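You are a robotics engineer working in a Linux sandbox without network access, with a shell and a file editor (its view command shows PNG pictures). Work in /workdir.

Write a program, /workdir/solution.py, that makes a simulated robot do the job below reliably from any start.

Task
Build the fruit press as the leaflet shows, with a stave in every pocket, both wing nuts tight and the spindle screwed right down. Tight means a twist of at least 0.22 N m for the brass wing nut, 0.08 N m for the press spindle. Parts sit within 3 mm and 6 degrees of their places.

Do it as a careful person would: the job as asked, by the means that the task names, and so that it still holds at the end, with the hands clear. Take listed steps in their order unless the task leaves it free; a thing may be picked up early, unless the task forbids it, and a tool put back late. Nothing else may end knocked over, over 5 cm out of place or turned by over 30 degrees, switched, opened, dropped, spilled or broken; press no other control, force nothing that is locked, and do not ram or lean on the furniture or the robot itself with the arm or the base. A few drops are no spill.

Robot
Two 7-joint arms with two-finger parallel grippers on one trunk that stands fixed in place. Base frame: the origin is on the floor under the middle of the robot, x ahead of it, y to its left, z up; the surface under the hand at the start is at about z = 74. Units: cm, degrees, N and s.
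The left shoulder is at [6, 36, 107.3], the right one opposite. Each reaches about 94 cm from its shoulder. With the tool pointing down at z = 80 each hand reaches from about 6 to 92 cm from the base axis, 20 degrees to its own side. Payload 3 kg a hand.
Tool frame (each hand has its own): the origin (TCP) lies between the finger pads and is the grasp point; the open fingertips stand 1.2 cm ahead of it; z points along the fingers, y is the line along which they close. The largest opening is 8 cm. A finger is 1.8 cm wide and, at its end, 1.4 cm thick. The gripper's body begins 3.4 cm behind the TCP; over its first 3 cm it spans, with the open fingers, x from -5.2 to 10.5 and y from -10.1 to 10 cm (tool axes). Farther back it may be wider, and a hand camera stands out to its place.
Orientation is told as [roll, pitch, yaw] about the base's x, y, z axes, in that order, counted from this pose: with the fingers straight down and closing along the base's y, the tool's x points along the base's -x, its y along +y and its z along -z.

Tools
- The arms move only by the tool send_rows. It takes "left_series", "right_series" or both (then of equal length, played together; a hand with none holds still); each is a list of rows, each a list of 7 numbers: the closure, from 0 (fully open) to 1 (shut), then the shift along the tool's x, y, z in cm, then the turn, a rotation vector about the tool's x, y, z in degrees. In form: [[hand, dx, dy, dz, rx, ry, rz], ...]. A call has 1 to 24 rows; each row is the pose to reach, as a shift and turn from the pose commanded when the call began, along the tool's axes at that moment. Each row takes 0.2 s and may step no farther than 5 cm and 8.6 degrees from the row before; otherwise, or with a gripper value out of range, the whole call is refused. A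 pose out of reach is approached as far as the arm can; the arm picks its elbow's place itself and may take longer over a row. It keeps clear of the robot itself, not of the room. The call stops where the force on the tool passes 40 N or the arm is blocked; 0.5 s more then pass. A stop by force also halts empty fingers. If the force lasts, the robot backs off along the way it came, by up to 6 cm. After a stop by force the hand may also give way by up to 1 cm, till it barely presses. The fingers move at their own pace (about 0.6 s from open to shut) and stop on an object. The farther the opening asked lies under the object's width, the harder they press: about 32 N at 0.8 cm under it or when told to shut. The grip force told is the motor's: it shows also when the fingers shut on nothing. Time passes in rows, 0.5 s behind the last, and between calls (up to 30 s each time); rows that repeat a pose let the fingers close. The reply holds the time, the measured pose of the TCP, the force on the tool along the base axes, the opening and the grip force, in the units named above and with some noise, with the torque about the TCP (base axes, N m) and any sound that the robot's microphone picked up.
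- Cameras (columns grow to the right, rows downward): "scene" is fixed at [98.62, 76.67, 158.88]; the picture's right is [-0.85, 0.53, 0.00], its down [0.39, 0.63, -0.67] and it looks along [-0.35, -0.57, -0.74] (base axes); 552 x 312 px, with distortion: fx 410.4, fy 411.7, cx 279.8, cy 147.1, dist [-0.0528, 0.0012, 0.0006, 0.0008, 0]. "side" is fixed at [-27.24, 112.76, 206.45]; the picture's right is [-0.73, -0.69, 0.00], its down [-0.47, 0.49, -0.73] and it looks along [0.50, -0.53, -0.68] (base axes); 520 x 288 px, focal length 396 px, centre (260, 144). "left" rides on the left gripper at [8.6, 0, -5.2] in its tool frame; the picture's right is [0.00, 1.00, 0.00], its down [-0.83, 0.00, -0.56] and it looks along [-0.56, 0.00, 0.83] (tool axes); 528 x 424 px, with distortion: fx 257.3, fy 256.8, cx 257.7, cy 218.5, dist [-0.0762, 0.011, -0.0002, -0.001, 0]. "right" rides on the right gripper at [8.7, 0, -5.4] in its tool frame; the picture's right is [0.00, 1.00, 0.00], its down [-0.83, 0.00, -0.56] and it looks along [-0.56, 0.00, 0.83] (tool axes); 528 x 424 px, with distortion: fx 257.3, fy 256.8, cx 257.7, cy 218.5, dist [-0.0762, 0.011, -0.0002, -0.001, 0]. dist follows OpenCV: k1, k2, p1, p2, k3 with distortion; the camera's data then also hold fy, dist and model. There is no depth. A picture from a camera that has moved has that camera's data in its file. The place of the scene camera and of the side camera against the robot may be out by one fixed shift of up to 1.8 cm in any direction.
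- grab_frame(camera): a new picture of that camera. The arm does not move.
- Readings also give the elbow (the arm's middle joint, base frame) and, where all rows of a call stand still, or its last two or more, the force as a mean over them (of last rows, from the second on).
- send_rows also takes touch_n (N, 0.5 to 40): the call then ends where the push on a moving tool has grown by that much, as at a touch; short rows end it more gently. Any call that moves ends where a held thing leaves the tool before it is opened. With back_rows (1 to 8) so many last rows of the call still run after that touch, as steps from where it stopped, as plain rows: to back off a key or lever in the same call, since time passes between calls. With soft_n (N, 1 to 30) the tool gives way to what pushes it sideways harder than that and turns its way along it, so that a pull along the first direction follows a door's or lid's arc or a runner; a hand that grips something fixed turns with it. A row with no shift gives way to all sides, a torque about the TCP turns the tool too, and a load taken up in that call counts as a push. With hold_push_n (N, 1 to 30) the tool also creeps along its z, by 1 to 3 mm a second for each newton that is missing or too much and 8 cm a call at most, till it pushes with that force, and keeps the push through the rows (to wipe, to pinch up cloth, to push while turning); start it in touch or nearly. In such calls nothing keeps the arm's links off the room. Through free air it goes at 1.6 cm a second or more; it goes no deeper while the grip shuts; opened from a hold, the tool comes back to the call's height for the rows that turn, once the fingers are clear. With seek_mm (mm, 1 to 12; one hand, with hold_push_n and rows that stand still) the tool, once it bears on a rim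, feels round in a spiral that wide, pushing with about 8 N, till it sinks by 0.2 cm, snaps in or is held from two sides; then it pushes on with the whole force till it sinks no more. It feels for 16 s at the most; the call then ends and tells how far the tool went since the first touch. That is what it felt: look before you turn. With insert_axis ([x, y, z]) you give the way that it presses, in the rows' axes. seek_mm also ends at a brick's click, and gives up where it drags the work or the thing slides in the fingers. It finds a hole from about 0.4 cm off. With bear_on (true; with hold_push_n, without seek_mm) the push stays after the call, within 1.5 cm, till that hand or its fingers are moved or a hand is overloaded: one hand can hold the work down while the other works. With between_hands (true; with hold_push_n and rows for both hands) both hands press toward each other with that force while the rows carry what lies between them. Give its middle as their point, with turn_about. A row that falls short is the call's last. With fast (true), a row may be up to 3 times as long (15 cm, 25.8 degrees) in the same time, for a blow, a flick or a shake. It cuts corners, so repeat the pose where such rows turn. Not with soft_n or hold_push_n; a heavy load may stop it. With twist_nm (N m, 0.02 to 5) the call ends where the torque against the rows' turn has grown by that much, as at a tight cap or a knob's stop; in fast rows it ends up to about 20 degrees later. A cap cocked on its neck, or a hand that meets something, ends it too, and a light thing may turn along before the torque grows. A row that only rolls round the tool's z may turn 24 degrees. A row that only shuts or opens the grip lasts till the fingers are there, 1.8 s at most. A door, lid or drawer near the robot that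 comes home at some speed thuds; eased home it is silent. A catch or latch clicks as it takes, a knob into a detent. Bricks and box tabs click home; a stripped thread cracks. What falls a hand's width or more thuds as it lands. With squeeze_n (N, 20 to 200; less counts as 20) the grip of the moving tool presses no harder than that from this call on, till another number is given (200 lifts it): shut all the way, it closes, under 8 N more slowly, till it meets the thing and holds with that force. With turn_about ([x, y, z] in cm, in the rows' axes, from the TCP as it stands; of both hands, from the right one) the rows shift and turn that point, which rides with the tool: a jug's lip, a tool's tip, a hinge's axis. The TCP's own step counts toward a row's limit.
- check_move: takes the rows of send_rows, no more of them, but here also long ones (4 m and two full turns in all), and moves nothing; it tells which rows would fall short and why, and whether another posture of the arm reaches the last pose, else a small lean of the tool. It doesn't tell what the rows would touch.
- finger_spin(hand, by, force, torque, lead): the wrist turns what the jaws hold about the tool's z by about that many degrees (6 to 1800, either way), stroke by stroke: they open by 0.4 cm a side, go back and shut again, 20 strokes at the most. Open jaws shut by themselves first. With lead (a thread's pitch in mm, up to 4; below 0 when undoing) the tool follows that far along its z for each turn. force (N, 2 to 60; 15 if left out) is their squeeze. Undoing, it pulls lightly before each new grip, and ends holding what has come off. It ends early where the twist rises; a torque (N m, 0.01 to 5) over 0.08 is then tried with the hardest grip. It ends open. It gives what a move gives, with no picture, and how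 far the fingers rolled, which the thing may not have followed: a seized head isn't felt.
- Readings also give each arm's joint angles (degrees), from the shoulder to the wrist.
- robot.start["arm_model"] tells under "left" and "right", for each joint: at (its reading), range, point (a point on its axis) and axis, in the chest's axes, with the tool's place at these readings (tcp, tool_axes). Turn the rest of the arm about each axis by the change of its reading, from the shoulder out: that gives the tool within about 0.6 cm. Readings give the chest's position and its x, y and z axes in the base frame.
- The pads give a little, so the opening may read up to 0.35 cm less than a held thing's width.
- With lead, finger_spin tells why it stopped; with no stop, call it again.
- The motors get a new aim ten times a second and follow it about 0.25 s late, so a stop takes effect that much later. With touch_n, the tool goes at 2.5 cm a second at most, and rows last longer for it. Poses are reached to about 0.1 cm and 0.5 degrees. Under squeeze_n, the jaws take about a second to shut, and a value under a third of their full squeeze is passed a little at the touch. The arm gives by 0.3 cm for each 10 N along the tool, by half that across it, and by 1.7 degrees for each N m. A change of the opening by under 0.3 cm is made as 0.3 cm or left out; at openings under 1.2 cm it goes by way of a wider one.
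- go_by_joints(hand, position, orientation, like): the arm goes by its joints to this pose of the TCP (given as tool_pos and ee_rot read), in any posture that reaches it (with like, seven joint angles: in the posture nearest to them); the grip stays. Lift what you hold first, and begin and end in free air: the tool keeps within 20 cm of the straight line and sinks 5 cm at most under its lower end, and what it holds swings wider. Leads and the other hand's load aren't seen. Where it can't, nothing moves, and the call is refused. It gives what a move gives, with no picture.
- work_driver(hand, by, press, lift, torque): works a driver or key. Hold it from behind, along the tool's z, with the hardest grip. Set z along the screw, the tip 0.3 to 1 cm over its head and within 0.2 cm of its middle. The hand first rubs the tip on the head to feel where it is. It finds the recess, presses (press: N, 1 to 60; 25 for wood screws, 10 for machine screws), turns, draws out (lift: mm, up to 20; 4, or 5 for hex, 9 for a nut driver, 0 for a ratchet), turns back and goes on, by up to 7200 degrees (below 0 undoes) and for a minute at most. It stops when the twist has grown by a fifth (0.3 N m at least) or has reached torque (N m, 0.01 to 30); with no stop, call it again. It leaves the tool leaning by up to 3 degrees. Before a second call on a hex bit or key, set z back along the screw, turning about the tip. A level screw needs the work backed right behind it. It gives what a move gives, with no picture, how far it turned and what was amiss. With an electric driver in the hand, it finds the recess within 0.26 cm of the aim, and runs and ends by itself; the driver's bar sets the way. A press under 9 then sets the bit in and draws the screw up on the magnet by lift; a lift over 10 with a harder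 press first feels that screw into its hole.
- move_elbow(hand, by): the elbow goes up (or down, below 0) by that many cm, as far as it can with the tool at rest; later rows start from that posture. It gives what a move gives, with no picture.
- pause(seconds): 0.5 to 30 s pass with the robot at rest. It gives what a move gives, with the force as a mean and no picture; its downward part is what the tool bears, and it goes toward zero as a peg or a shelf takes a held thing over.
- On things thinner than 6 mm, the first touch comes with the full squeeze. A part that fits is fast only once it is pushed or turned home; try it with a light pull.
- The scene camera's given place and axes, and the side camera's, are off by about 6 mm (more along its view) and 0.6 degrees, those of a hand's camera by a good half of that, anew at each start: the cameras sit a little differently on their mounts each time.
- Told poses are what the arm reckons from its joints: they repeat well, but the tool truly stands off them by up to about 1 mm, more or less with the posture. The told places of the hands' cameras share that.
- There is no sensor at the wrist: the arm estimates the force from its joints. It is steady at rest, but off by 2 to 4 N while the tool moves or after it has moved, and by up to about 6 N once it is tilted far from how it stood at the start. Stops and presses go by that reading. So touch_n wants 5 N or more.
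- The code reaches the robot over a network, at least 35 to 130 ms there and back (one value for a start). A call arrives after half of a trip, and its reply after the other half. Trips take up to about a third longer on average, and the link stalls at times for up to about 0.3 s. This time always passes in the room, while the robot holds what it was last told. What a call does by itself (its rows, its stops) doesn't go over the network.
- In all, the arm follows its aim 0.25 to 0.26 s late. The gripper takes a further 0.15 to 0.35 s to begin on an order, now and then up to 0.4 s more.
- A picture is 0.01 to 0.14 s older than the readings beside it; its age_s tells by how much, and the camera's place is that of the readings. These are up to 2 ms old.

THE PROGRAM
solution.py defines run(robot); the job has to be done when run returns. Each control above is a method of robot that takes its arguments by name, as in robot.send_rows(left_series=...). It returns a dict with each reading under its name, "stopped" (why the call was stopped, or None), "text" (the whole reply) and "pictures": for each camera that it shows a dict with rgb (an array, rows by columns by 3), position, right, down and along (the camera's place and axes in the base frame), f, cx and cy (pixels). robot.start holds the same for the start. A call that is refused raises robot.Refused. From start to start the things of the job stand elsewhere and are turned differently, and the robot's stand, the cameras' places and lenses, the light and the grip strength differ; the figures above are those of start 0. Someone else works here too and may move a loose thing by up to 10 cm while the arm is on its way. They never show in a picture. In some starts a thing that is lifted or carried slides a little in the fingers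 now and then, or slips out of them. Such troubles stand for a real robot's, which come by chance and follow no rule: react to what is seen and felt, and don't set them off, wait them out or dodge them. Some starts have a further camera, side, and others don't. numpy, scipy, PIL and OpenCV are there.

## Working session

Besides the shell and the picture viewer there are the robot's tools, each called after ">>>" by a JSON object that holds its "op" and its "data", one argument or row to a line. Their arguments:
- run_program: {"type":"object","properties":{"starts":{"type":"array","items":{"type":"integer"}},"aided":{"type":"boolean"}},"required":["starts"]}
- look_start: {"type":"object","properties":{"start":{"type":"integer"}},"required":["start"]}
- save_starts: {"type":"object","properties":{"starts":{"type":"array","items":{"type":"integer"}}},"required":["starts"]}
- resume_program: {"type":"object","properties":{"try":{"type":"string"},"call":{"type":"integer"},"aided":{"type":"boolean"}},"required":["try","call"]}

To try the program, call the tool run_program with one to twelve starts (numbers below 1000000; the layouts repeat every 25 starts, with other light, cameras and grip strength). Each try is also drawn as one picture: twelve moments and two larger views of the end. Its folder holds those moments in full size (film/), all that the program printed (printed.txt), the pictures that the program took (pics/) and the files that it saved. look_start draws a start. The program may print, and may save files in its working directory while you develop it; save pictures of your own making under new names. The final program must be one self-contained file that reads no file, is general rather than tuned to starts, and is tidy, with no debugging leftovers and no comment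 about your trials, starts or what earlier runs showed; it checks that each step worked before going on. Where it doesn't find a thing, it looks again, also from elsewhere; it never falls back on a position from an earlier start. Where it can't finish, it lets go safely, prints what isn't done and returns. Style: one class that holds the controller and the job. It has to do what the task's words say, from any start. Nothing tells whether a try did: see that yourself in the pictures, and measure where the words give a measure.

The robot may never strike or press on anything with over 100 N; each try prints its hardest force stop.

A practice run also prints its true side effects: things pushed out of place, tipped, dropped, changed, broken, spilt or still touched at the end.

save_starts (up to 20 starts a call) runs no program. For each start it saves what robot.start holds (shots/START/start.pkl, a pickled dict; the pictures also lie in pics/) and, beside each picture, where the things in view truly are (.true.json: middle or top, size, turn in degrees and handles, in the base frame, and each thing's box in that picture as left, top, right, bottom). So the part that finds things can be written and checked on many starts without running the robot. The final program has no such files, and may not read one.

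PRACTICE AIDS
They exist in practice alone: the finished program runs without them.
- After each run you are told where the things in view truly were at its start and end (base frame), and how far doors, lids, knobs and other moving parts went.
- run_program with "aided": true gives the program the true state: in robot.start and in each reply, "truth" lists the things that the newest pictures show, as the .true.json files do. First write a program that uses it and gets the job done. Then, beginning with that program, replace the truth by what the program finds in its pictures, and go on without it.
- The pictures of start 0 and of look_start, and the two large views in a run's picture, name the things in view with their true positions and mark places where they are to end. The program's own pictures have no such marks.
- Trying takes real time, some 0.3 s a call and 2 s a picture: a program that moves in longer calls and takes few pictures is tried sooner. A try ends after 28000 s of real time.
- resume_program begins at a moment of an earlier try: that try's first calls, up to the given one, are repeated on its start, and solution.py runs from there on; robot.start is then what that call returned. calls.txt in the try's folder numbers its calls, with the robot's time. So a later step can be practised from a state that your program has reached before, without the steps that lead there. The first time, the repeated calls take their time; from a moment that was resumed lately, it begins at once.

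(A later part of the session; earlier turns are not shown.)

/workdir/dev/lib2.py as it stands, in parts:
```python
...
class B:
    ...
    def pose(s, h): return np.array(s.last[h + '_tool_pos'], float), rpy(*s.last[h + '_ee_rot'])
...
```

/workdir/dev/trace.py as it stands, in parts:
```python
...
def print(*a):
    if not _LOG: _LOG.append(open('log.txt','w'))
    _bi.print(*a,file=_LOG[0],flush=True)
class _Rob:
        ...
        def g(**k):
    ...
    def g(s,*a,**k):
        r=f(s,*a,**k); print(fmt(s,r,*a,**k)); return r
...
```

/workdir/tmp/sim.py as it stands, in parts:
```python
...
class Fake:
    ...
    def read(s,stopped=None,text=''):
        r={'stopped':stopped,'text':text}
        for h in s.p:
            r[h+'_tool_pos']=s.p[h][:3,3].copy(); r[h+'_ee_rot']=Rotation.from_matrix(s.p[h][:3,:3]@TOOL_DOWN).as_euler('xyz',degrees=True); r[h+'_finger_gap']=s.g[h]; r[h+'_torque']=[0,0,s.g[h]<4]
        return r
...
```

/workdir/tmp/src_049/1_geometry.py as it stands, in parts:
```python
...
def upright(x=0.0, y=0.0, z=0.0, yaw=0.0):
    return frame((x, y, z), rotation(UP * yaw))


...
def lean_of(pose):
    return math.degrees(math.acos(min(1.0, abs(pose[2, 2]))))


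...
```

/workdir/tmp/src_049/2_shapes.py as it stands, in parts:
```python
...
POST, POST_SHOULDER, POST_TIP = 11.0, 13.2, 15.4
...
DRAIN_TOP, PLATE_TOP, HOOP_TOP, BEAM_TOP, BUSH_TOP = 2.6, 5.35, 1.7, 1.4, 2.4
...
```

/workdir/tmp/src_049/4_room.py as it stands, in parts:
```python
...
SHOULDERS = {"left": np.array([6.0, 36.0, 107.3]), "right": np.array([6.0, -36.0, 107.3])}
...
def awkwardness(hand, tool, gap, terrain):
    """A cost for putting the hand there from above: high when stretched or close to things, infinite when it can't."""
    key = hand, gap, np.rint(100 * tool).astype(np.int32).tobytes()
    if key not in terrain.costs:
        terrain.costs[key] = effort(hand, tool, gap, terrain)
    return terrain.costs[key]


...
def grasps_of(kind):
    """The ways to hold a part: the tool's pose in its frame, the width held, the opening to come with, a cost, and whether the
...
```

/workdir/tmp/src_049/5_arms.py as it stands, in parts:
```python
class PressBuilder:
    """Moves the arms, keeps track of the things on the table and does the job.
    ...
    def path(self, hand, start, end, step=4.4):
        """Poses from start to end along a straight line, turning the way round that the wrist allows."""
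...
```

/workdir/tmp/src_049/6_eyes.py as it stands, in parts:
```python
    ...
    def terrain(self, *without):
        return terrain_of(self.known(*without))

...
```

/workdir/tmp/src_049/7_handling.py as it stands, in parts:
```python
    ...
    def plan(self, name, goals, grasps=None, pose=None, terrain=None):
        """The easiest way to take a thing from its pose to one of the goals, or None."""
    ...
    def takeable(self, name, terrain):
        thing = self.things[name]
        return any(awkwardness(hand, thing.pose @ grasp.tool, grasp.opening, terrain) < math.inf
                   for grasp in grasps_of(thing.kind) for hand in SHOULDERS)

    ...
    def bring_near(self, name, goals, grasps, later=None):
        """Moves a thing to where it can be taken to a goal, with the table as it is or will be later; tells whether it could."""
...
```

>>> {"op": "run_program", "data": {
  "starts": [71,72,73,74,75,76,77,78,79,80,81,82],
  "aided": true
}}

```text
start 71: the program ran to its end; ended at 1286 s after 782 calls; force stops 0; side effects: none; picture: runs/049_start71/film.png
truly, at the start (base frame, cm): press pan middle [76.1, -4.4, 81.7], turned -127.0 degrees; drain plate middle [79.0, 21.5, 75.3], turned -173.0 degrees; beech stave middle [58.2, 33.6, 79.0], turned -83.0 degrees; beech stave middle [58.9, 28.3, 79.0], turned -83.0 degrees; beech stave middle [59.5, 22.9, 79.0], turned -83.0 degrees; beech stave middle [60.2, 17.5, 79.0], turned -83.0 degrees; beech stave middle [63.2, 34.2, 79.0], turned -83.0 degrees; beech stave middle [63.9, 28.9, 79.0], turned -83.0 degrees; beech stave middle [64.5, 23.5, 79.0], turned -83.0 degrees; beech stave middle [65.2, 18.1, 79.0], turned -83.0 degrees; beech stave middle [68.2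, 34.8, 79.0], turned -83.0 degrees; beech stave middle [68.8, 29.5, 79.0], turned -83.0 degrees; beech stave middle [69.5, 24.1, 79.0], turned -83.0 degrees; beech stave middle [70.1, 18.7, 79.0], turned -83.0 degrees; red hoop middle [84.2, -33.7, 74.8], turned -109.0 degrees; pressure plate middle [81.9, 32.7, 76.7], turned 91.0 degrees
truly, at the end (base frame, cm): press pan middle [62.5, -3.3, 81.7], turned -97.0 degrees; drain plate middle [63.7, -3.5, 78.3], turned -89.0 degrees; beech stave middle [61.7, -8.3, 81.5], turned -21.0 degrees; beech stave middle [59.5, -6.7, 81.5], turned -52.0 degrees; beech stave middle [58.5, -4.2, 81.5], turned -82.0 degrees; beech stave middle [58.8, -1.5, 81.5], turned -112.0 degrees; beech stave middle [60.4, 0.7, 81.5], turned -142.0 degrees; beech stave middle [62.9, 1.8, 81.5], turned 8.0 degrees; beech stave middle [65.6, 1.4, 81.5], turned -23.0 degrees; beech stave middle [67.8, -0.2, 81.5], turned -51.0 degrees; beech stave middle [68.9, -2.7, 81.5], turned -82.0 degrees; beech stave middle [68.5, -5.4, 81.5], turned -112.0 degrees; beech stave middle [66.9, -7.6, 81.5], turned -142.0 degrees; beech stave middle [64.4, -8.6, 81.5], turned -172.0 degrees; red hoop middle [63.6, -3.4, 85.4], turned 83.0 degrees; pressure plate middle [63.8, -3.4, 82.3], turned 72.0 degrees
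Trouble: the beam slipped out of the fingers.
The press is built.

start 72: the program ran to its end; ended at 1347 s after 810 calls; force stops 0; side effects: none; picture: runs/049_start72/film.png
truly, at the start (base frame, cm): press pan middle [65.1, 16.5, 81.7], turned 5.0 degrees; drain plate middle [85.5, 21.5, 75.3], turned 15.0 degrees; beech stave middle [51.5, 52.9, 79.0], turned -90.0 degrees; beech stave middle [51.4, 47.5, 79.0], turned -90.0 degrees; beech stave middle [51.4, 42.1, 79.0], turned -90.0 degrees; beech stave middle [51.4, 36.7, 79.0], turned -90.0 degrees; beech stave middle [56.5, 52.9, 79.0], turned -90.0 degrees; beech stave middle [56.4, 47.5, 79.0], turned -90.0 degrees; beech stave middle [56.4, 42.1, 79.0], turned -90.0 degrees; beech stave middle [56.4, 36.7, 79.0], turned -90.0 degrees; beech stave middle [61.5, 52.9, 79.0], turned -90.0 degrees; beech stave middle [61.4, 47.5, 79.0], turned -90.0 degrees; beech stave middle [61.4, 42.1, 79.0], turned -90.0 degrees; beech stave middle [61.4, 36.7, 79.0], turned -90.0 degrees; red hoop middle [74.8, -12.8, 74.8], turned 169.0 degrees; pressure plate middle [82.0, 35.9, 76.7], turned 29.0 degrees
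truly, at the end (base frame, cm): press pan middle [58.2, 13.3, 81.7], turned -48.0 degrees; drain plate middle [59.1, 14.0, 78.3], turned -48.0 degrees; beech stave middle [61.4, 9.4, 81.5], turned -153.0 degrees; beech stave middle [58.8, 8.9, 81.5], turned -3.0 degrees; beech stave middle [56.2, 9.7, 81.5], turned -33.0 degrees; beech stave middle [53.8, 14.3, 81.5], turned -93.0 degrees; beech stave middle [54.6, 16.9, 81.5], turned -123.0 degrees; beech stave middle [56.7, 18.7, 81.5], turned -153.0 degrees; beech stave middle [59.3, 19.3, 81.5], turned -3.0 degrees; beech stave middle [61.9, 18.4, 81.5], turned -33.0 degrees; beech stave middle [63.7, 16.5, 81.5], turned -63.0 degrees; beech stave middle [64.3, 13.8, 81.5], turned -93.0 degrees; beech stave middle [63.4, 11.2, 81.5], turned -123.0 degrees; red hoop middle [59.1, 14.1, 85.4], turned -48.0 degrees; pressure plate middle [59.1, 14.1, 82.3], turned -19.0 degrees; press crossbar middle [59.1, 14.0, 88.4], turned -48.0 degrees
The press is built.

start 73: the program ran to its end; ended at 1250 s after 746 calls; force stops 0; side effects: none; picture: runs/049_start73/film.png
truly, at the start (base frame, cm): press pan middle [70.7, 3.3, 81.7], turned 115.0 degrees; drain plate middle [50.9, 7.4, 75.3], turned -99.0 degrees; beech stave middle [50.5, 43.1, 79.0], turned -76.0 degrees; beech stave middle [51.8, 37.9, 79.0], turned -76.0 degrees; beech stave middle [53.1, 32.7, 79.0], turned -76.0 degrees; beech stave middle [54.4, 27.4, 79.0], turned -76.0 degrees; beech stave middle [55.3, 44.4, 79.0], turned -76.0 degrees; beech stave middle [56.7, 39.1, 79.0], turned -76.0 degrees; beech stave middle [58.0, 33.9, 79.0], turned -76.0 degrees; beech stave middle [59.3, 28.6, 79.0], turned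 -76.0 degrees; beech stave middle [60.2, 45.6, 79.0], turned -76.0 degrees; beech stave middle [61.5, 40.3, 79.0], turned -76.0 degrees; beech stave middle [62.8, 35.1, 79.0], turned -76.0 degrees; beech stave middle [64.1, 29.9, 79.0], turned -76.0 degrees; red hoop middle [73.8, -27.3, 74.8], turned -58.0 degrees; pressure plate middle [80.9, 33.0, 76.7], turned 68.0 degrees
truly, at the end (base frame, cm): press pan middle [67.0, 1.3, 81.7], turned 114.0 degrees; drain plate middle [66.0, 0.8, 78.3], turned -74.0 degrees; beech stave middle [65.1, 5.9, 81.5], turned 9.0 degrees; beech stave middle [67.8, 5.7, 81.5], turned -21.0 degrees; beech stave middle [70.0, 4.1, 81.5], turned -51.0 degrees; beech stave middle [71.1, 1.6, 81.5], turned -81.0 degrees; beech stave middle [70.9, -1.0, 81.5], turned -111.0 degrees; beech stave middle [69.2, -3.2, 81.5], turned -140.0 degrees; beech stave middle [66.8, -4.4, 81.5], turned 9.0 degrees; beech stave middle [64.1, -4.1, 81.5], turned -21.0 degrees; beech stave middle [61.9, -2.5, 81.5], turned -51.0 degrees; beech stave middle [60.8, 0.0, 81.5], turned -80.0 degrees; beech stave middle [61.0, 2.7, 81.5], turned -111.0 degrees; beech stave middle [62.6, 4.9, 81.5], turned -141.0 degrees; red hoop middle [66.0, 0.9, 85.4], turned 115.0 degrees; pressure plate middle [65.9, 0.8, 82.3], turned 18.0 degrees
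The press is built.

start 74: the program ran to its end; ended at 1305 s after 762 calls; force stops 0; side effects: none; picture: runs/049_start74/film.png
truly, at the start (base frame, cm): press pan middle [78.9, 5.6, 81.7], turned 119.0 degrees; drain plate middle [79.5, 34.1, 75.3], turned -22.0 degrees; beech stave middle [58.1, 43.0, 79.0], turned -83.0 degrees; beech stave middle [58.7, 37.6, 79.0], turned -83.0 degrees; beech stave middle [59.4, 32.3, 79.0], turned -83.0 degrees; beech stave middle [60.1, 26.9, 79.0], turned -83.0 degrees; beech stave middle [63.0, 43.6, 79.0], turned -83.0 degrees; beech stave middle [63.7, 38.2, 79.0], turned -83.0 degrees; beech stave middle [64.4, 32.9, 79.0], turned -83.0 degrees; beech stave middle [65.0, 27.5, 79.0], turned -83.0 degrees; beech stave middle [68.0, 44.2, 79.0], turned -83.0 degrees; beech stave middle [68.6, 38.9, 79.0], turned -83.0 degrees; beech stave middle [69.3, 33.5, 79.0], turned -83.0 degrees; beech stave middle [70.0, 28.1, 79.0], turned -83.0 degrees; red hoop middle [86.9, -20.7, 74.8], turned -87.0 degrees; pressure plate middle [83.0, 48.8, 76.7], turned 80.0 degrees
truly, at the end (base frame, cm): press pan middle [66.1, 5.9, 81.7], turned 122.0 degrees; drain plate middle [65.2, 5.3, 78.3], turned 25.0 degrees; beech stave middle [63.6, 10.4, 81.5], turned 16.0 degrees; beech stave middle [66.3, 10.4, 81.5], turned -14.0 degrees; beech stave middle [68.7, 9.1, 81.5], turned -43.0 degrees; beech stave middle [70.1, 6.8, 81.5], turned -74.0 degrees; beech stave middle [70.2, 4.1, 81.5], turned -103.0 degrees; beech stave middle [68.9, 1.7, 81.5], turned -133.0 degrees; beech stave middle [66.6, 0.3, 81.5], turned -163.0 degrees; beech stave middle [63.9, 0.2, 81.5], turned -13.0 degrees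; beech stave middle [61.5, 1.5, 81.5], turned -44.0 degrees; beech stave middle [60.1, 3.8, 81.5], turned -73.0 degrees; beech stave middle [60.0, 6.5, 81.5], turned -103.0 degrees; beech stave middle [61.3, 8.9, 81.5], turned -133.0 degrees; red hoop middle [65.2, 5.3, 85.4], turned -59.0 degrees; pressure plate middle [65.1, 5.3, 82.3], turned 21.0 degrees
The press is built.

start 75: the program ran to its end; ended at 1456 s after 895 calls; force stops 0; side effects: none; picture: runs/049_start75/film.png
truly, at the start (base frame, cm): press pan middle [67.7, 14.6, 81.7], turned -173.0 degrees; drain plate middle [89.2, 35.7, 75.3], turned 173.0 degrees; beech stave middle [49.4, 49.0, 79.0], turned -86.0 degrees; beech stave middle [49.8, 43.6, 79.0], turned -86.0 degrees; beech stave middle [50.1, 38.2, 79.0], turned -86.0 degrees; beech stave middle [50.5, 32.8, 79.0], turned -86.0 degrees; beech stave middle [54.4, 49.3, 79.0], turned -86.0 degrees; beech stave middle [54.7, 43.9, 79.0], turned -86.0 degrees; beech stave middle [55.1, 38.5, 79.0], turned -86.0 degrees; beech stave middle [55.5, 33.1, 79.0], turned -86.0 degrees; beech stave middle [59.4, 49.6, 79.0], turned -86.0 degrees; beech stave middle [59.7, 44.3, 79.0], turned -86.0 degrees; beech stave middle [60.1, 38.9, 79.0], turned -86.0 degrees; beech stave middle [60.5, 33.5, 79.0], turned -86.0 degrees; red hoop middle [72.5, -11.7, 74.8], turned -95.0 degrees; pressure plate middle [71.2, 47.6, 76.7], turned -87.0 degrees
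truly, at the end (base frame, cm): press pan middle [58.2, 14.6, 81.7], turned 150.0 degrees; drain plate middle [57.6, 13.6, 78.3], turned -53.0 degrees; beech stave middle [56.3, 18.6, 81.5], turned 15.0 degrees; beech stave middle [59.0, 18.6, 81.5], turned -15.0 degrees; beech stave middle [61.3, 17.2, 81.5], turned -45.0 degrees; beech stave middle [62.7, 14.9, 81.5], turned -75.0 degrees; beech stave middle [62.7, 12.2, 81.5], turned -105.0 degrees; beech stave middle [53.9, 17.3, 81.5], turned -135.0 degrees; beech stave middle [61.3, 9.9, 81.5], turned -135.0 degrees; beech stave middle [59.0, 8.5, 81.5], turned 15.0 degrees; beech stave middle [56.3, 8.5, 81.5], turned -15.0 degrees; beech stave middle [53.9, 9.8, 81.5], turned -45.0 degrees; beech stave middle [52.5, 12.2, 81.5], turned -75.0 degrees; beech stave middle [52.6, 14.9, 81.5], turned -105.0 degrees; red hoop middle [57.6, 13.5, 85.4], turned -30.0 degrees; pressure plate middle [57.7, 13.6, 82.3], turned -127.0 degrees
Trouble: the stave 7 slipped out of the fingers.
Trouble: the plate slipped out of the fingers.
The press is built.

start 76: the program ran to its end; ended at 1557 s after 938 calls; force stops 0; side effects: none; picture: runs/049_start76/film.png
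truly, at the start (base frame, cm): press pan middle [76.0, 16.2, 81.7], turned 172.0 degrees; drain plate middle [82.6, 38.7, 75.3], turned 58.0 degrees; beech stave middle [56.8, 51.6, 79.0], turned -84.0 degrees; beech stave middle [57.3, 46.2, 79.0], turned -84.0 degrees; beech stave middle [57.9, 40.8, 79.0], turned -84.0 degrees; beech stave middle [58.5, 35.5, 79.0], turned -84.0 degrees; beech stave middle [61.8, 52.1, 79.0], turned -84.0 degrees; beech stave middle [62.3, 46.7, 79.0], turned -84.0 degrees; beech stave middle [62.9, 41.3, 79.0], turned -84.0 degrees; beech stave middle [63.4, 36.0, 79.0], turned -84.0 degrees; beech stave middle [66.7, 52.6, 79.0], turned -84.0 degrees; beech stave middle [67.3, 47.2, 79.0], turned -84.0 degrees; beech stave middle [67.9, 41.9, 79.0], turned -84.0 degrees; beech stave middle [68.4, 36.5, 79.0], turned -84.0 degrees; red hoop middle [86.7, -17.6, 74.8], turned 12.0 degrees; pressure plate middle [77.6, 61.4, 76.7], turned -75.0 degrees
truly, at the end (base frame, cm): press pan middle [64.7, 12.3, 81.7], turned 134.0 degrees; drain plate middle [63.8, 11.4, 78.3], turned 12.0 degrees; beech stave middle [61.3, 16.0, 81.5], turned -151.0 degrees; beech stave middle [64.0, 16.7, 81.5], turned -1.0 degrees; beech stave middle [66.5, 15.9, 81.5], turned -31.0 degrees; beech stave middle [68.5, 13.9, 81.5], turned -61.0 degrees; beech stave middle [69.1, 11.3, 81.5], turned -91.0 degrees; beech stave middle [68.3, 8.7, 81.5], turned -121.0 degrees; beech stave middle [66.4, 6.8, 81.5], turned -151.0 degrees; beech stave middle [63.8, 6.2, 81.5], turned -1.0 degrees; beech stave middle [61.1, 7.0, 81.5], turned -31.0 degrees; beech stave middle [59.2, 8.9, 81.5], turned -61.0 degrees; beech stave middle [58.6, 11.5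, 81.5], turned -91.0 degrees; beech stave middle [59.4, 14.2, 81.5], turned -121.0 degrees; red hoop middle [63.9, 11.5, 85.4], turned 134.0 degrees; pressure plate middle [63.9, 11.4, 82.3], turned -116.0 degrees
Trouble: the fingers missed the spindle.
Trouble: the spindle slipped out of the fingers.
The press is built.

start 77: the program ran to its end; ended at 1489 s after 907 calls; force stops 0; side effects: none; picture: runs/049_start77/film.png
truly, at the start (base frame, cm): press pan middle [73.9, 14.1, 81.7], turned 104.0 degrees; drain plate middle [74.4, 41.5, 75.3], turned -178.0 degrees; beech stave middle [51.7, 51.4, 79.0], turned -90.0 degrees; beech stave middle [51.7, 46.0, 79.0], turned -90.0 degrees; beech stave middle [51.7, 40.6, 79.0], turned -90.0 degrees; beech stave middle [51.7, 35.2, 79.0], turned -90.0 degrees; beech stave middle [56.7, 51.4, 79.0], turned -90.0 degrees; beech stave middle [56.7, 46.0, 79.0], turned -90.0 degrees; beech stave middle [56.7, 40.6, 79.0], turned -90.0 degrees; beech stave middle [56.7, 35.2, 79.0], turned -90.0 degrees; beech stave middle [61.7, 51.4, 79.0], turned -90.0 degrees; beech stave middle [61.7, 46.0, 79.0], turned -90.0 degrees; beech stave middle [61.7, 40.6, 79.0], turned -90.0 degrees; beech stave middle [61.7, 35.2, 79.0], turned -90.0 degrees; red hoop middle [80.0, -16.4, 74.8], turned 141.0 degrees; pressure plate middle [86.9, 50.2, 76.7], turned 20.0 degrees
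truly, at the end (base frame, cm): press pan middle [62.1, 10.9, 81.7], turned 134.0 degrees; drain plate middle [61.3, 10.0, 78.3], turned 137.0 degrees; beech stave middle [58.6, 14.6, 81.5], turned -151.0 degrees; beech stave middle [61.3, 15.3, 81.5], turned -1.0 degrees; beech stave middle [63.8, 14.6, 81.5], turned -31.0 degrees; beech stave middle [65.8, 12.7, 81.5], turned -60.0 degrees; beech stave middle [66.4, 10.0, 81.5], turned -91.0 degrees; beech stave middle [65.7, 7.4, 81.5], turned -121.0 degrees; beech stave middle [63.8, 5.5, 81.5], turned -151.0 degrees; beech stave middle [61.2, 4.8, 81.5], turned -1.0 degrees; beech stave middle [58.5, 5.6, 81.5], turned -31.0 degrees; beech stave middle [56.6, 7.5, 81.5], turned -61.0 degrees; beech stave middle [56.0, 10.1, 81.5], turned -91.0 degrees; beech stave middle [56.7, 12.8, 81.5], turned -121.0 degrees; red hoop middle [61.2, 10.0, 85.4], turned 134.0 degrees; pressure plate middle [61.2, 10.1, 82.3], turned -40.0 degrees
Trouble: the first nut slipped out of the fingers.
Trouble: the stave 7 slipped out of the fingers.
Trouble: the beam slipped out of the fingers.
Trouble: the beam is not where it was seen.
Trouble: the beam slipped out of the fingers.
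Trouble: the first nut slipped out of the fingers.
The press is built.

start 78: the program ran to its end; ended at 1276 s after 775 calls; force stops 0; side effects: none; picture: runs/049_start78/film.png
truly, at the start (base frame, cm): press pan middle [60.8, -0.5, 81.7], turned 81.0 degrees; drain plate middle [79.1, 25.4, 75.3], turned -111.0 degrees; beech stave middle [49.7, 34.8, 79.0], turned -83.0 degrees; beech stave middle [50.4, 29.5, 79.0], turned -83.0 degrees; beech stave middle [51.0, 24.1, 79.0], turned -83.0 degrees; beech stave middle [51.7, 18.7, 79.0], turned -83.0 degrees; beech stave middle [54.7, 35.4, 79.0], turned -83.0 degrees; beech stave middle [55.3, 30.1, 79.0], turned -83.0 degrees; beech stave middle [56.0, 24.7, 79.0], turned -83.0 degrees; beech stave middle [56.6, 19.4, 79.0], turned -83.0 degrees; beech stave middle [59.6, 36.0, 79.0], turned -83.0 degrees; beech stave middle [60.3, 30.7, 79.0], turned -83.0 degrees; beech stave middle [61.0, 25.3, 79.0], turned -83.0 degrees; beech stave middle [61.6, 20.0, 79.0], turned -83.0 degrees; red hoop middle [78.4, -31.1, 74.8], turned 85.0 degrees; pressure plate middle [76.4, 42.8, 76.7], turned 64.0 degrees
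truly, at the end (base frame, cm): press pan middle [60.8, -0.5, 81.7], turned 81.0 degrees; drain plate middle [59.6, -0.3, 78.3], turned -120.0 degrees; beech stave middle [61.7, 4.5, 81.5], turned -24.0 degrees; beech stave middle [63.8, 2.8, 81.5], turned -54.0 degrees; beech stave middle [64.8, 0.2, 81.5], turned -84.0 degrees; beech stave middle [64.4, -2.4, 81.5], turned -114.0 degrees; beech stave middle [62.6, -4.5, 81.5], turned -144.0 degrees; beech stave middle [60.2, -5.5, 81.5], turned 6.0 degrees; beech stave middle [57.4, -5.1, 81.5], turned -24.0 degrees; beech stave middle [55.4, -3.4, 81.5], turned -54.0 degrees; beech stave middle [54.4, -0.8, 81.5], turned -84.0 degrees; beech stave middle [54.8, 1.8, 81.5], turned -114.0 degrees; beech stave middle [56.5, 4.0, 81.5], turned -144.0 degrees; beech stave middle [59.0, 4.9, 81.5], turned 6.0 degrees; red hoop middle [59.7, -0.3, 85.4], turned 81.0 degrees; pressure plate middle [59.6, -0.3, 82.3], turned 40.0 degrees
The press is built.

start 79: the program ran to its end; ended at 1387 s after 840 calls; force stops 0; side effects: none; picture: runs/049_start79/film.png
truly, at the start (base frame, cm): press pan middle [71.3, 1.3, 81.7], turned -97.0 degrees; drain plate middle [75.0, 23.9, 75.3], turned -19.0 degrees; beech stave middle [53.4, 41.1, 79.0], turned -88.0 degrees; beech stave middle [53.6, 35.7, 79.0], turned -88.0 degrees; beech stave middle [53.8, 30.3, 79.0], turned -88.0 degrees; beech stave middle [54.0, 24.9, 79.0], turned -88.0 degrees; beech stave middle [58.4, 41.3, 79.0], turned -88.0 degrees; beech stave middle [58.6, 35.9, 79.0], turned -88.0 degrees; beech stave middle [58.8, 30.5, 79.0], turned -88.0 degrees; beech stave middle [58.9, 25.1, 79.0], turned -88.0 degrees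; beech stave middle [63.4, 41.5, 79.0], turned -88.0 degrees; beech stave middle [63.6, 36.1, 79.0], turned -88.0 degrees; beech stave middle [63.7, 30.7, 79.0], turned -88.0 degrees; beech stave middle [63.9, 25.3, 79.0], turned -88.0 degrees; red hoop middle [73.1, -25.4, 74.8], turned 90.0 degrees; pressure plate middle [79.0, 44.4, 76.7], turned 33.0 degrees
truly, at the end (base frame, cm): press pan middle [63.6, 1.0, 81.7], turned -82.0 degrees; drain plate middle [64.8, 1.2, 78.3], turned -10.0 degrees; beech stave middle [64.1, -4.0, 81.5], turned -7.0 degrees; beech stave middle [61.7, -3.0, 81.5], turned -37.0 degrees; beech stave middle [60.0, -0.9, 81.5], turned -67.0 degrees; beech stave middle [59.5, 1.8, 81.5], turned -97.0 degrees; beech stave middle [60.6, 4.3, 81.5], turned -126.0 degrees; beech stave middle [62.7, 6.0, 81.5], turned -157.0 degrees; beech stave middle [65.4, 6.4, 81.5], turned -7.0 degrees; beech stave middle [67.9, 5.4, 81.5], turned -37.0 degrees; beech stave middle [69.5, 3.3, 81.5], turned -67.0 degrees; beech stave middle [70.0, 0.6, 81.5], turned -97.0 degrees; beech stave middle [69.0, -1.9, 81.5], turned -127.0 degrees; beech stave middle [66.8, -3.6, 81.5], turned -157.0 degrees; red hoop middle [64.7, 1.1, 85.4], turned 99.0 degrees; pressure plate middle [64.6, 1.3, 82.3], turned -35.0 degrees
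The press is built.

start 80: the program ran to its end; ended at 1351 s after 847 calls; force stops 2, the hardest at 41 N; side effects: press block tipped; press block was pushed out of place; picture: runs/049_start80/film.png
truly, at the start (base frame, cm): press pan middle [50.7, 12.7, 81.7], turned -170.0 degrees; drain plate middle [68.1, 31.5, 75.3], turned 149.0 degrees; beech stave middle [41.9, 43.2, 79.0], turned -70.0 degrees; beech stave middle [43.8, 38.1, 79.0], turned -70.0 degrees; beech stave middle [45.6, 33.0, 79.0], turned -70.0 degrees; beech stave middle [47.4, 27.9, 79.0], turned -70.0 degrees; beech stave middle [46.6, 44.9, 79.0], turned -70.0 degrees; beech stave middle [48.5, 39.8, 79.0], turned -70.0 degrees; beech stave middle [50.3, 34.7, 79.0], turned -70.0 degrees; beech stave middle [52.1, 29.6, 79.0], turned -70.0 degrees; beech stave middle [51.3, 46.6, 79.0], turned -70.0 degrees; beech stave middle [53.2, 41.5, 79.0], turned -70.0 degrees; beech stave middle [55.0, 36.4, 79.0], turned -70.0 degrees; beech stave middle [56.8, 31.3, 79.0], turned -70.0 degrees; red hoop middle [63.1, -14.5, 74.8], turned 92.0 degrees; pressure plate middle [70.5, 45.4, 76.7], turned 161.0 degrees
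truly, at the end (base frame, cm): press pan middle [50.7, 12.7, 81.7], turned -169.0 degrees; drain plate middle [50.9, 11.5, 78.3], turned 161.0 degrees; beech stave middle [45.6, 11.9, 81.5], turned -94.0 degrees; beech stave middle [46.5, 14.5, 81.5], turned -124.0 degrees; beech stave middle [48.6, 16.2, 81.5], turned -154.0 degrees; beech stave middle [51.3, 16.7, 81.5], turned -4.0 degrees; beech stave middle [53.9, 15.8, 81.5], turned -34.0 degrees; beech stave middle [55.6, 13.8, 81.5], turned -64.0 degrees; beech stave middle [56.1, 11.1, 81.5], turned -94.0 degrees; beech stave middle [55.2, 8.5, 81.5], turned -124.0 degrees; beech stave middle [53.2, 6.8, 81.5], turned -154.0 degrees; beech stave middle [50.5, 6.3, 81.5], turned -4.0 degrees; beech stave middle [47.9, 7.2, 81.5], turned -34.0 degrees; beech stave middle [46.2, 9.2, 81.5], turned -64.0 degrees; red hoop middle [50.9, 11.5, 85.4], turned -169.0 degrees; pressure plate middle [51.0, 11.5, 82.3], turned 141.0 degrees
Trouble: the spindle slipped out of the fingers.
Trouble: the hand met something above the spindle.
Trouble: the block is not where it was seen.
Trouble: the block is not where it was seen.
Trouble: the block is not where it was seen.
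Trouble: the block is not where it was seen.
Trouble: the block is not where it was seen.
Trouble: the hand was stopped on its way.
Trouble: the block is not where it was seen.
Not done: spindle.

start 81: the program ran to its end; ended at 1466 s after 903 calls; force stops 0; side effects: none; picture: runs/049_start81/film.png
truly, at the start (base frame, cm): press pan middle [73.1, 3.0, 81.7], turned -173.0 degrees; drain plate middle [92.8, 23.5, 75.3], turned 108.0 degrees; beech stave middle [60.5, 43.3, 79.0], turned -99.0 degrees; beech stave middle [59.7, 38.0, 79.0], turned -99.0 degrees; beech stave middle [58.9, 32.7, 79.0], turned -99.0 degrees; beech stave middle [58.1, 27.3, 79.0], turned -99.0 degrees; beech stave middle [65.5, 42.6, 79.0], turned -99.0 degrees; beech stave middle [64.7, 37.2, 79.0], turned -99.0 degrees; beech stave middle [63.9, 31.9, 79.0], turned -99.0 degrees; beech stave middle [63.1, 26.6, 79.0], turned -99.0 degrees; beech stave middle [70.4, 41.8, 79.0], turned -99.0 degrees; beech stave middle [69.6, 36.5, 79.0], turned -99.0 degrees; beech stave middle [68.8, 31.2, 79.0], turned -99.0 degrees; beech stave middle [68.0, 25.8, 79.0], turned -99.0 degrees; red hoop middle [88.0, -27.2, 74.8], turned 41.0 degrees; pressure plate middle [89.3, 49.0, 76.7], turned -32.0 degrees
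truly, at the end (base frame, cm): press pan middle [66.2, 7.0, 81.7], turned 133.0 degrees; drain plate middle [65.3, 6.2, 78.3], turned -150.0 degrees; beech stave middle [62.8, 10.8, 81.5], turned -152.0 degrees; beech stave middle [65.5, 11.4, 81.5], turned -2.0 degrees; beech stave middle [68.1, 10.5, 81.5], turned -33.0 degrees; beech stave middle [69.9, 8.6, 81.5], turned -63.0 degrees; beech stave middle [70.5, 5.9, 81.5], turned -93.0 degrees; beech stave middle [69.7, 3.3, 81.5], turned -122.0 degrees; beech stave middle [67.7, 1.5, 81.5], turned -151.0 degrees; beech stave middle [65.1, 0.9, 81.5], turned -2.0 degrees; beech stave middle [62.4, 1.7, 81.5], turned -33.0 degrees; beech stave middle [60.6, 3.7, 81.5], turned -62.0 degrees; beech stave middle [60.1, 6.4, 81.5], turned -92.0 degrees; beech stave middle [60.9, 9.0, 81.5], turned -122.0 degrees; red hoop middle [65.4, 6.2, 85.4], turned 133.0 degrees; pressure plate middle [65.2, 6.1, 82.3], turned -94.0 degrees
Trouble: the second nut is not seen in the fingers.
Trouble: the second nut slipped out of the fingers.
The press is built.

start 82: the program ran to its end; ended at 1318 s after 786 calls; force stops 0; side effects: none; picture: runs/049_start82/film.png
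truly, at the start (base frame, cm): press pan middle [66.7, 11.0, 81.7], turned -3.0 degrees; drain plate middle [81.3, 40.0, 75.3], turned 168.0 degrees; beech stave middle [57.5, 52.8, 79.0], turned -108.0 degrees; beech stave middle [55.8, 47.7, 79.0], turned -108.0 degrees; beech stave middle [54.1, 42.6, 79.0], turned -108.0 degrees; beech stave middle [52.4, 37.5, 79.0], turned -108.0 degrees; beech stave middle [62.2, 51.3, 79.0], turned -108.0 degrees; beech stave middle [60.6, 46.1, 79.0], turned -108.0 degrees; beech stave middle [58.9, 41.0, 79.0], turned -108.0 degrees; beech stave middle [57.2, 35.9, 79.0], turned -108.0 degrees; beech stave middle [67.0, 49.7, 79.0], turned -108.0 degrees; beech stave middle [65.3, 44.6, 79.0], turned -108.0 degrees; beech stave middle [63.6, 39.4, 79.0], turned -108.0 degrees; beech stave middle [61.9, 34.3, 79.0], turned -108.0 degrees; red hoop middle [81.0, -9.1, 74.8], turned -80.0 degrees; pressure plate middle [73.1, 63.6, 76.7], turned -73.0 degrees
truly, at the end (base frame, cm): press pan middle [59.4, 9.8, 81.7], turned -44.0 degrees; drain plate middle [60.3, 10.7, 78.3], turned 124.0 degrees; beech stave middle [62.9, 6.2, 81.5], turned -149.0 degrees; beech stave middle [60.4, 5.5, 81.5], turned 1.0 degrees; beech stave middle [57.8, 6.1, 81.5], turned -28.0 degrees; beech stave middle [55.8, 8.0, 81.5], turned -59.0 degrees; beech stave middle [55.0, 10.6, 81.5], turned -89.0 degrees; beech stave middle [55.6, 13.2, 81.5], turned -119.0 degrees; beech stave middle [57.5, 15.2, 81.5], turned -149.0 degrees; beech stave middle [60.1, 15.9, 81.5], turned 1.0 degrees; beech stave middle [62.8, 15.3, 81.5], turned -29.0 degrees; beech stave middle [64.7, 13.4, 81.5], turned -59.0 degrees; beech stave middle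 [65.5, 10.8, 81.5], turned -89.0 degrees; beech stave middle [64.9, 8.1, 81.5], turned -119.0 degrees; red hoop middle [60.3, 10.8, 85.4], turned -43.0 degrees; pressure plate middle [60.2, 10.7, 82.3], turned -117.0 degrees
The press is built.
```

```bash
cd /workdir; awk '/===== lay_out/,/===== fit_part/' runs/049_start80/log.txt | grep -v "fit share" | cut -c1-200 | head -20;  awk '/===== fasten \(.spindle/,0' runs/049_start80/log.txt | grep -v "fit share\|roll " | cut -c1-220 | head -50
```

```text
===== lay_out () c 98 t 157.4 v 29
    lower left 0.03 err [0.01 0.01] [0.   0.   0.14] c104 t167.1 r [47.3  -4.29 75.66 85.4   0.  ] F[-0.1, 0.7, 0.9] M[0.15, 0.02, -0.12] gap 3.79
    grip 2.3
  took spindle cost 0.9 at [  46.93   -8.68   75.19 -184.74   90.  ] c107 t170.3 r [47.25 -4.31 78.68 85.4   0.  ] F[0.0, 1.1, -1.5] M[-0.12, 0.06, -0.02] gap 2.3
    lower left 0.78 err [-0.06 -0.02] [ 0.   -0.   -0.25] c109 t176.3 r [ 43.56 -40.6   75.64  85.4    0.  ] F[0.2, 0.2, 1.2] M[0.11, 0.21, -0.19] gap 2.3 stop
    lower left 0.00 err [ 0.1 -0. ] [0.   0.   0.19] c117 t187.8 r [ 43.8  -40.78  75.63  84.6   40.  ] F[-0.2, -0.5, -1.2] M[-0.14, 0.07, -0.2] gap 4.37
    grip 2.31
  took spindle cost 0.7 at [  43.29  -44.96   75.19 -185.59   90.  ] c120 t191.5 r [ 43.65 -40.77  78.58  84.3   40.  ] F[-0.2, -0.6, -2.9] M[0.0, 0.2, -0.34] gap 2.31
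    hold [ 2.91 -0.    3.01] [-39.25  39.16 -83.31]
    lower left 0.06 err [-0.01 -0.02] [ 0.04 -0.25 -0.12] c127 t203.1 r [ 42.95 -17.64  80.79  89.46  50.3 ] F[0.3, 0.1, 0.8] M[0.14, 0.08, 0.08] gap 2.31
== STATE lay_out after call 136
===== fit_part ('drain',) c 136 t 217.6 v 34
===== fasten ('spindle',) c 660 t 1037.2 v 86
    lower left -0.06 err [-0.03  0.02] [-0.1   0.   -0.24] c666 t1045.6 r [ 43.02 -16.77  81.07  -0.5    0.1 ] F[-0.2, 1.1, 0.6] M[0.09, 0.1, -0.26] gap 4.57
    grip 2.35
      !! 669 send_rows ['stopped in row 7 (right hand): the held thing left the tool; the commanded pose is now the measured one']
Trouble: the spindle slipped out of the fingers.
    shown_at spindle 0.00 colour 0.02
    shown_at spindle 0.00 colour 0.02
    shown_at spindle 0.00 colour 0.02
    shown_at spindle 0.00 colour 0.00
    shown_at spindle 0.00 colour 0.00
    shown_at spindle 0.00 colour 0.01
      !! 683 send_rows ['stopped in row 2 (right hand): the force on the tool passed its limit at 40 N (the readings are from after the stop); the commanded pose is now the measured one']
Trouble: the hand met something above the spindle.
    lower left 0.04 err [ 0.04 -0.04] [0.11 0.08 0.  ] c690 t1082.8 r [  50.06  -10.95   75.66 -188.1     0.14] F[0.5, 1.1, 0.2] M[0.01, 0.13, -0.18] gap 2.57
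    grip 1.28
  took spindle cost 4.0 at [  46.46  -16.77   75.19 -188.1    90.  ] c693 t1086.1 r [  50.01  -10.93   78.55 -188.1     0.1 ] F[-0.1, 1.3, -1.1] M[-0.08, 0.02, -0.26] gap 1.28
    lower left 0.79 err [0.06 0.  ] [ 0.11  0.08 -0.23] c695 t1092.8 r [ 62.08 -16.09  75.67  81.7    0.2 ] F[-0.1, -0.7, -0.2] M[0.14, 0.09, -0.13] gap 1.28 stop
    lower left -0.02 err [-0.03 -0.04] [ 0.06 -0.11  0.02] c703 t1106.2 r [ 60.37 -13.23  75.61  -8.66  39.9 ] F[-0.8, 1.6, 0.6] M[-0.25, 0.13, -0.1] gap 4.4
    grip 2.31
  took spindle cost 0.9 at [ 56.25 -12.55  75.19  81.32  90.  ] c706 t1109.9 r [ 60.41 -13.15  78.67  -8.66  39.9 ] F[-0.9, 1.4, -1.4] M[-0.44, 0.06, -0.15] gap 2.31
    hold [3.25 0.02 2.83] [-39.45  40.15 -83.68]
Trouble: the block is not where it was seen.
    lower left 1.09 err [-0.03 -0.03] [ 0.02  0.16 -0.04] c713 t1125.9 r [ 60.47 -13.28  75.63  -9.2   39.2 ] F[-1.0, 1.9, 0.8] M[-0.39, -0.18, 0.04] gap 2.31 stop
    lower left -0.03 err [0.06 0.03] [ 0.15 -0.03  0.05] c739 t1161.9 r [ 60.57 -13.31  75.6  -11.03  40.  ] F[-1.3, 2.6, 1.8] M[-0.34, 0.0, -0.08] gap 4.4
    grip 2.33
  took spindle cost 0.9 at [ 56.38 -12.53  75.19  78.92  90.  ] c743 t1166.6 r [ 60.5  -13.35  78.54 -11.06  40.  ] F[-0.9, 1.9, -1.3] M[-0.39, 0.31, -0.16] gap 2.33
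    hold [ 2.88 -0.22  2.99] [-38.49  39.74 -85.78]
Trouble: the block is not where it was seen.
    hold [ 2.86 -0.23  3.  ] [-38.2   39.98 -86.41]
Trouble: the block is not where it was seen.
    hold [ 2.87 -0.22  2.99] [-38.22  40.07 -86.5 ]
Trouble: the block is not where it was seen.
    hold [ 2.88 -0.2   2.99] [-38.27  40.1  -86.46]
Trouble: the block is not where it was seen.
    lower left 1.02 err [-0.09  0.02] [ 0.23 -0.14  0.15] c799 t1276.3 r [ 60.36 -13.25  75.83 -13.09  40.05] F[-0.4, 2.0, 1.4] M[-0.23, 0.03, -0.03] gap 2.31 stop
    lower left -0.02 err [0.02 0.01] [-0.07  0.02 -0.02] c825 t1312.6 r [ 60.49 -13.27  75.61 -12.34  40.  ] F[-1.0, 1.5, 0.9] M[-0.14, 0.2, -0.13] gap 4.35
    grip 2.31
  took spindle cost 0.9 at [ 56.36 -12.38  75.19  77.69  90.  ] c828 t1316.3 r [ 60.45 -13.3   78.58 -12.34  40.1 ] F[-0.9, 1.4, -2.0] M[-0.22, 0.4, -0.19] gap 2.31
    hold [2.96 0.01 2.91] [-39.37  39.01 -83.35]
      !! 837 send_rows ['stopped in row 1 (right hand): the force on the tool passed its limit at 41 N (the readings are from after the stop); the commanded pose is now the measured one']
Trouble: the hand was stopped on its way.
    hold [3.02 0.07 2.78] [-39.85  38.86 -82.45]
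Trouble: the block is not where it was seen.
== STATE fastenspindle after call 840
===== withdraw () c 840 t 1330.9 v 123
    lower left 1.11 err [-0.01  0.03] [-0.15 -0.11 -0.23] c843 t1340.0 r [ 60.36 -13.22  75.73 -11.51  39.31] F[-1.4, 2.4, 0.9] M[-0.25, 0.0, -0.02] gap 2.31 stop
== STATE withdraw after call 847
Not done: spindle.
```

View /workdir/runs/049_start80/film.png

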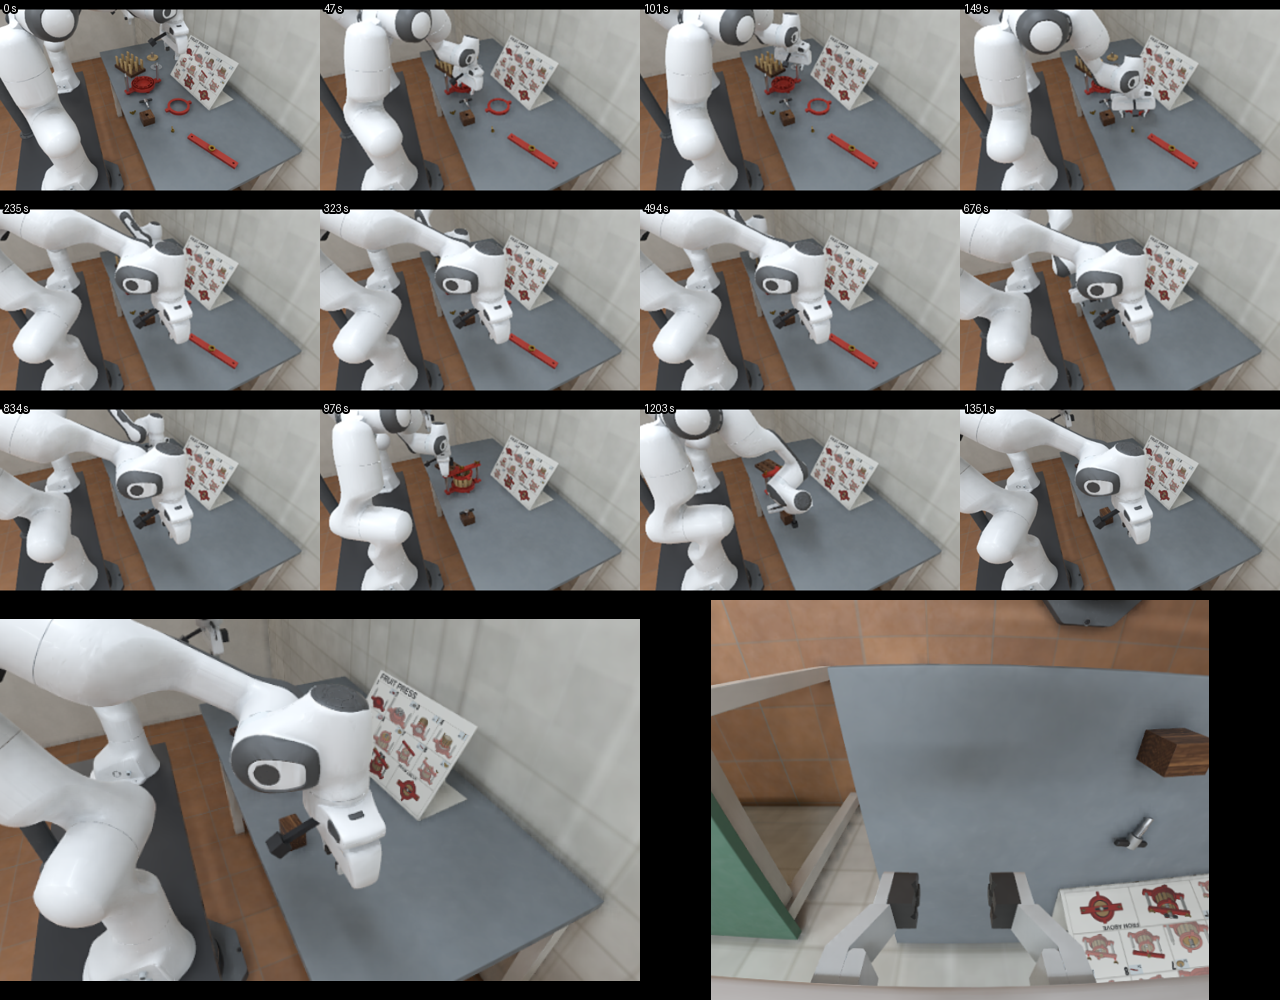

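```bash
cd /workdir && grep -h "took spindle" runs/04[89]_start{56,66,81}/log.txt | cut -c1-140; cat > tmp/d1.py <<'E'
exec(open('/workdir/dev/off.py').read())
def load(f):
    b=PressBuilder.__new__(PressBuilder); b.__dict__.update(pickle.load(open(f,'rb'))); return b
class Stop(Exception): pass
for r in sorted(glob.glob('runs/04[589]_start*')):
    if int(r.split('start')[1])%2!=int(sys.argv[1]) or not os.path.exists(f'{r}/state_fastensecondnut.pkl'): continue
    b0=load(f'{r}/state_prepare_pan.pkl'); b=load(f'{r}/state_fastensecondnut.pkl'); n='spindle'
    if lean_of(b0.things[n].pose)<45: continue
    b.things[n]=b0.things[n]; T=b.terrain(n); out=[]
    G=[g for g in grasps_of(n) if not g.fits]
    for depth in (2.0,2.4):
        goals=[b.things['pan'].pose@upright(z=POST_SHOULDER+BUSH_TOP-depth,yaw=y) for y in range(0,360,15)]
        ok=[(h[0],15*k) for k,g in enumerate(goals) for h in SHOULDERS if awkwardness(h,g@G[0].tool,3.1,T)<math.inf]
        out.append(f"d{depth}: R{[y for h,y in ok if h=='r']} L{len([y for h,y in ok if h=='l'])}")
    P=[]
    def take(name,p): P.append(p); raise Stop
    b.take=take
    tk=b.takeable(n,T); direct=b.plan(n,goals)
    if not direct and tk:
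        try: b.bring_near(n,goals,None)
        except Stop: pass
    print(r[5:],out[1],'n2.0',out[0].count(',')+1,'takeable',tk,'direct',bool(direct),'near',bool(P),flush=True)
E
(python3 tmp/d1.py 0 > tmp/o0.txt &  python3 tmp/d1.py 1 > tmp/o1.txt; wait); cat tmp/o0.txt tmp/o1.txt | sort
```

```text
  took spindle cost 0.0 at [ 66.38 -18.37  74.61  49.03   0.  ] c741 t1262.6 r [ 66.37 -18.38  84.14  49.2    0.14] F[0.0, 0.9, -0.9] M[-0.2
  took spindle cost 1.4 at [  52.13  -27.02   73.97 -254.14    0.  ] c668 t1103.8 r [  58.12  -33.02   83.48 -254.3     0.36] F[-2.7, 1.6, -
  took spindle cost 0.1 at [ 66.54 -18.31  74.49  49.89   0.  ] c799 t1278.0 r [ 66.54 -18.3   83.95  49.7    0.14] F[-0.9, -0.2, -1.0] M[-0
045_start50 d2.4: R[120, 135, 150, 165, 180, 195, 210, 225, 240] L14 n2.0 9 takeable True direct False near True
045_start51 d2.4: R[120, 135, 150, 165, 180, 195, 210, 225, 240] L13 n2.0 9 takeable True direct True near False
045_start52 d2.4: R[120, 135, 150, 165, 180, 195, 210, 225, 240] L13 n2.0 9 takeable False direct False near False
045_start53 d2.4: R[0, 135, 150, 165, 180, 195, 210, 225, 240, 300, 315, 330, 345] L12 n2.0 13 takeable True direct False near True
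045_start54 d2.4: R[0, 15, 30, 45, 60, 120, 300, 315, 330, 345] L13 n2.0 10 takeable True direct False near True
045_start55 d2.4: R[30, 45, 60, 120, 135, 150, 165, 180, 195, 210, 225, 240] L13 n2.0 12 takeable True direct False near True
045_start57 d2.4: R[0, 15, 30, 45, 60, 300, 315, 330, 345] L16 n2.0 9 takeable True direct False near True
045_start58 d2.4: R[0, 15, 30, 45, 60, 300, 315, 330, 345] L13 n2.0 9 takeable False direct False near False
045_start59 d2.4: R[0, 15, 30, 45, 60, 240, 300, 315, 330, 345] L12 n2.0 10 takeable True direct False near True
045_start60 d2.4: R[0, 15, 30, 45, 60, 120, 300, 315, 330, 345] L13 n2.0 10 takeable True direct False near True
045_start61 d2.4: R[0, 15, 30, 45, 60, 300, 315, 330, 345] L12 n2.0 9 takeable True direct False near True
048_start61 d2.4: R[0, 15, 30, 45, 60, 300, 315, 330, 345] L12 n2.0 9 takeable True direct False near True
048_start62 d2.4: R[120, 135, 150, 165, 180, 195, 210, 225, 240] L14 n2.0 9 takeable True direct False near True
048_start63 d2.4: R[0, 15, 150, 165, 180, 195, 210, 225, 240, 300, 315, 330, 345] L12 n2.0 13 takeable True direct False near True
048_start64 d2.4: R[0, 15, 30, 45, 60, 300, 315, 330, 345] L13 n2.0 9 takeable True direct False near True
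048_start65 d2.4: R[0, 15, 30, 45, 60, 300, 315, 330, 345] L13 n2.0 9 takeable True direct False near True
048_start67 d2.4: R[120, 135, 150, 165, 180, 195, 210, 225, 240] L12 n2.0 9 takeable True direct False near True
048_start68 d2.4: R[120, 135, 150, 165, 180, 195, 210, 225, 240, 300, 315, 330, 345] L11 n2.0 13 takeable True direct False near True
048_start69 d2.4: R[0, 15, 30, 45, 60, 240, 300, 315, 330, 345] L14 n2.0 10 takeable True direct False near True
048_start70 d2.4: R[120, 135, 150, 165, 180, 195, 210, 225, 240] L12 n2.0 9 takeable True direct True near False
048_start71 d2.4: R[0, 15, 30, 45, 60, 120, 135, 150, 165, 300, 315, 330, 345] L11 n2.0 13 takeable False direct False near False
049_start71 d2.4: R[0, 15, 30, 45, 60, 120, 135, 150, 165, 300, 315, 330, 345] L11 n2.0 13 takeable True direct True near False
049_start72 d2.4: R[0, 15, 30, 45, 60, 300, 315, 330, 345] L16 n2.0 9 takeable True direct False near True
049_start73 d2.4: R[120, 135, 150, 165, 180, 195, 210, 225, 240, 300] L12 n2.0 10 takeable True direct True near False
049_start74 d2.4: R[120, 135, 150, 165, 180, 195, 210, 225, 240] L12 n2.0 9 takeable True direct False near True
049_start75 d2.4: R[120, 135, 150, 165, 180, 195, 210, 225, 240] L14 n2.0 9 takeable True direct False near True
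049_start76 d2.4: R[120, 135, 150, 165, 180, 195, 210, 225, 240] L14 n2.0 9 takeable True direct True near False
049_start77 d2.4: R[120, 135, 150, 165, 180, 195, 210, 225, 240] L14 n2.0 9 takeable True direct False near True
049_start78 d2.4: R[0, 135, 150, 165, 180, 195, 210, 225, 240, 300, 315, 330, 345] L12 n2.0 13 takeable True direct False near True
049_start79 d2.4: R[0, 15, 30, 45, 60, 120, 135, 300, 315, 330, 345] L12 n2.0 11 takeable True direct False near True
049_start80 d2.4: R[30, 45, 60, 120, 135, 150, 165, 180, 195, 210, 225, 240] L13 n2.0 12 takeable True direct False near True
049_start82 d2.4: R[0, 15, 30, 45, 60, 300, 315, 330, 345] L15 n2.0 9 takeable True direct False near True
```

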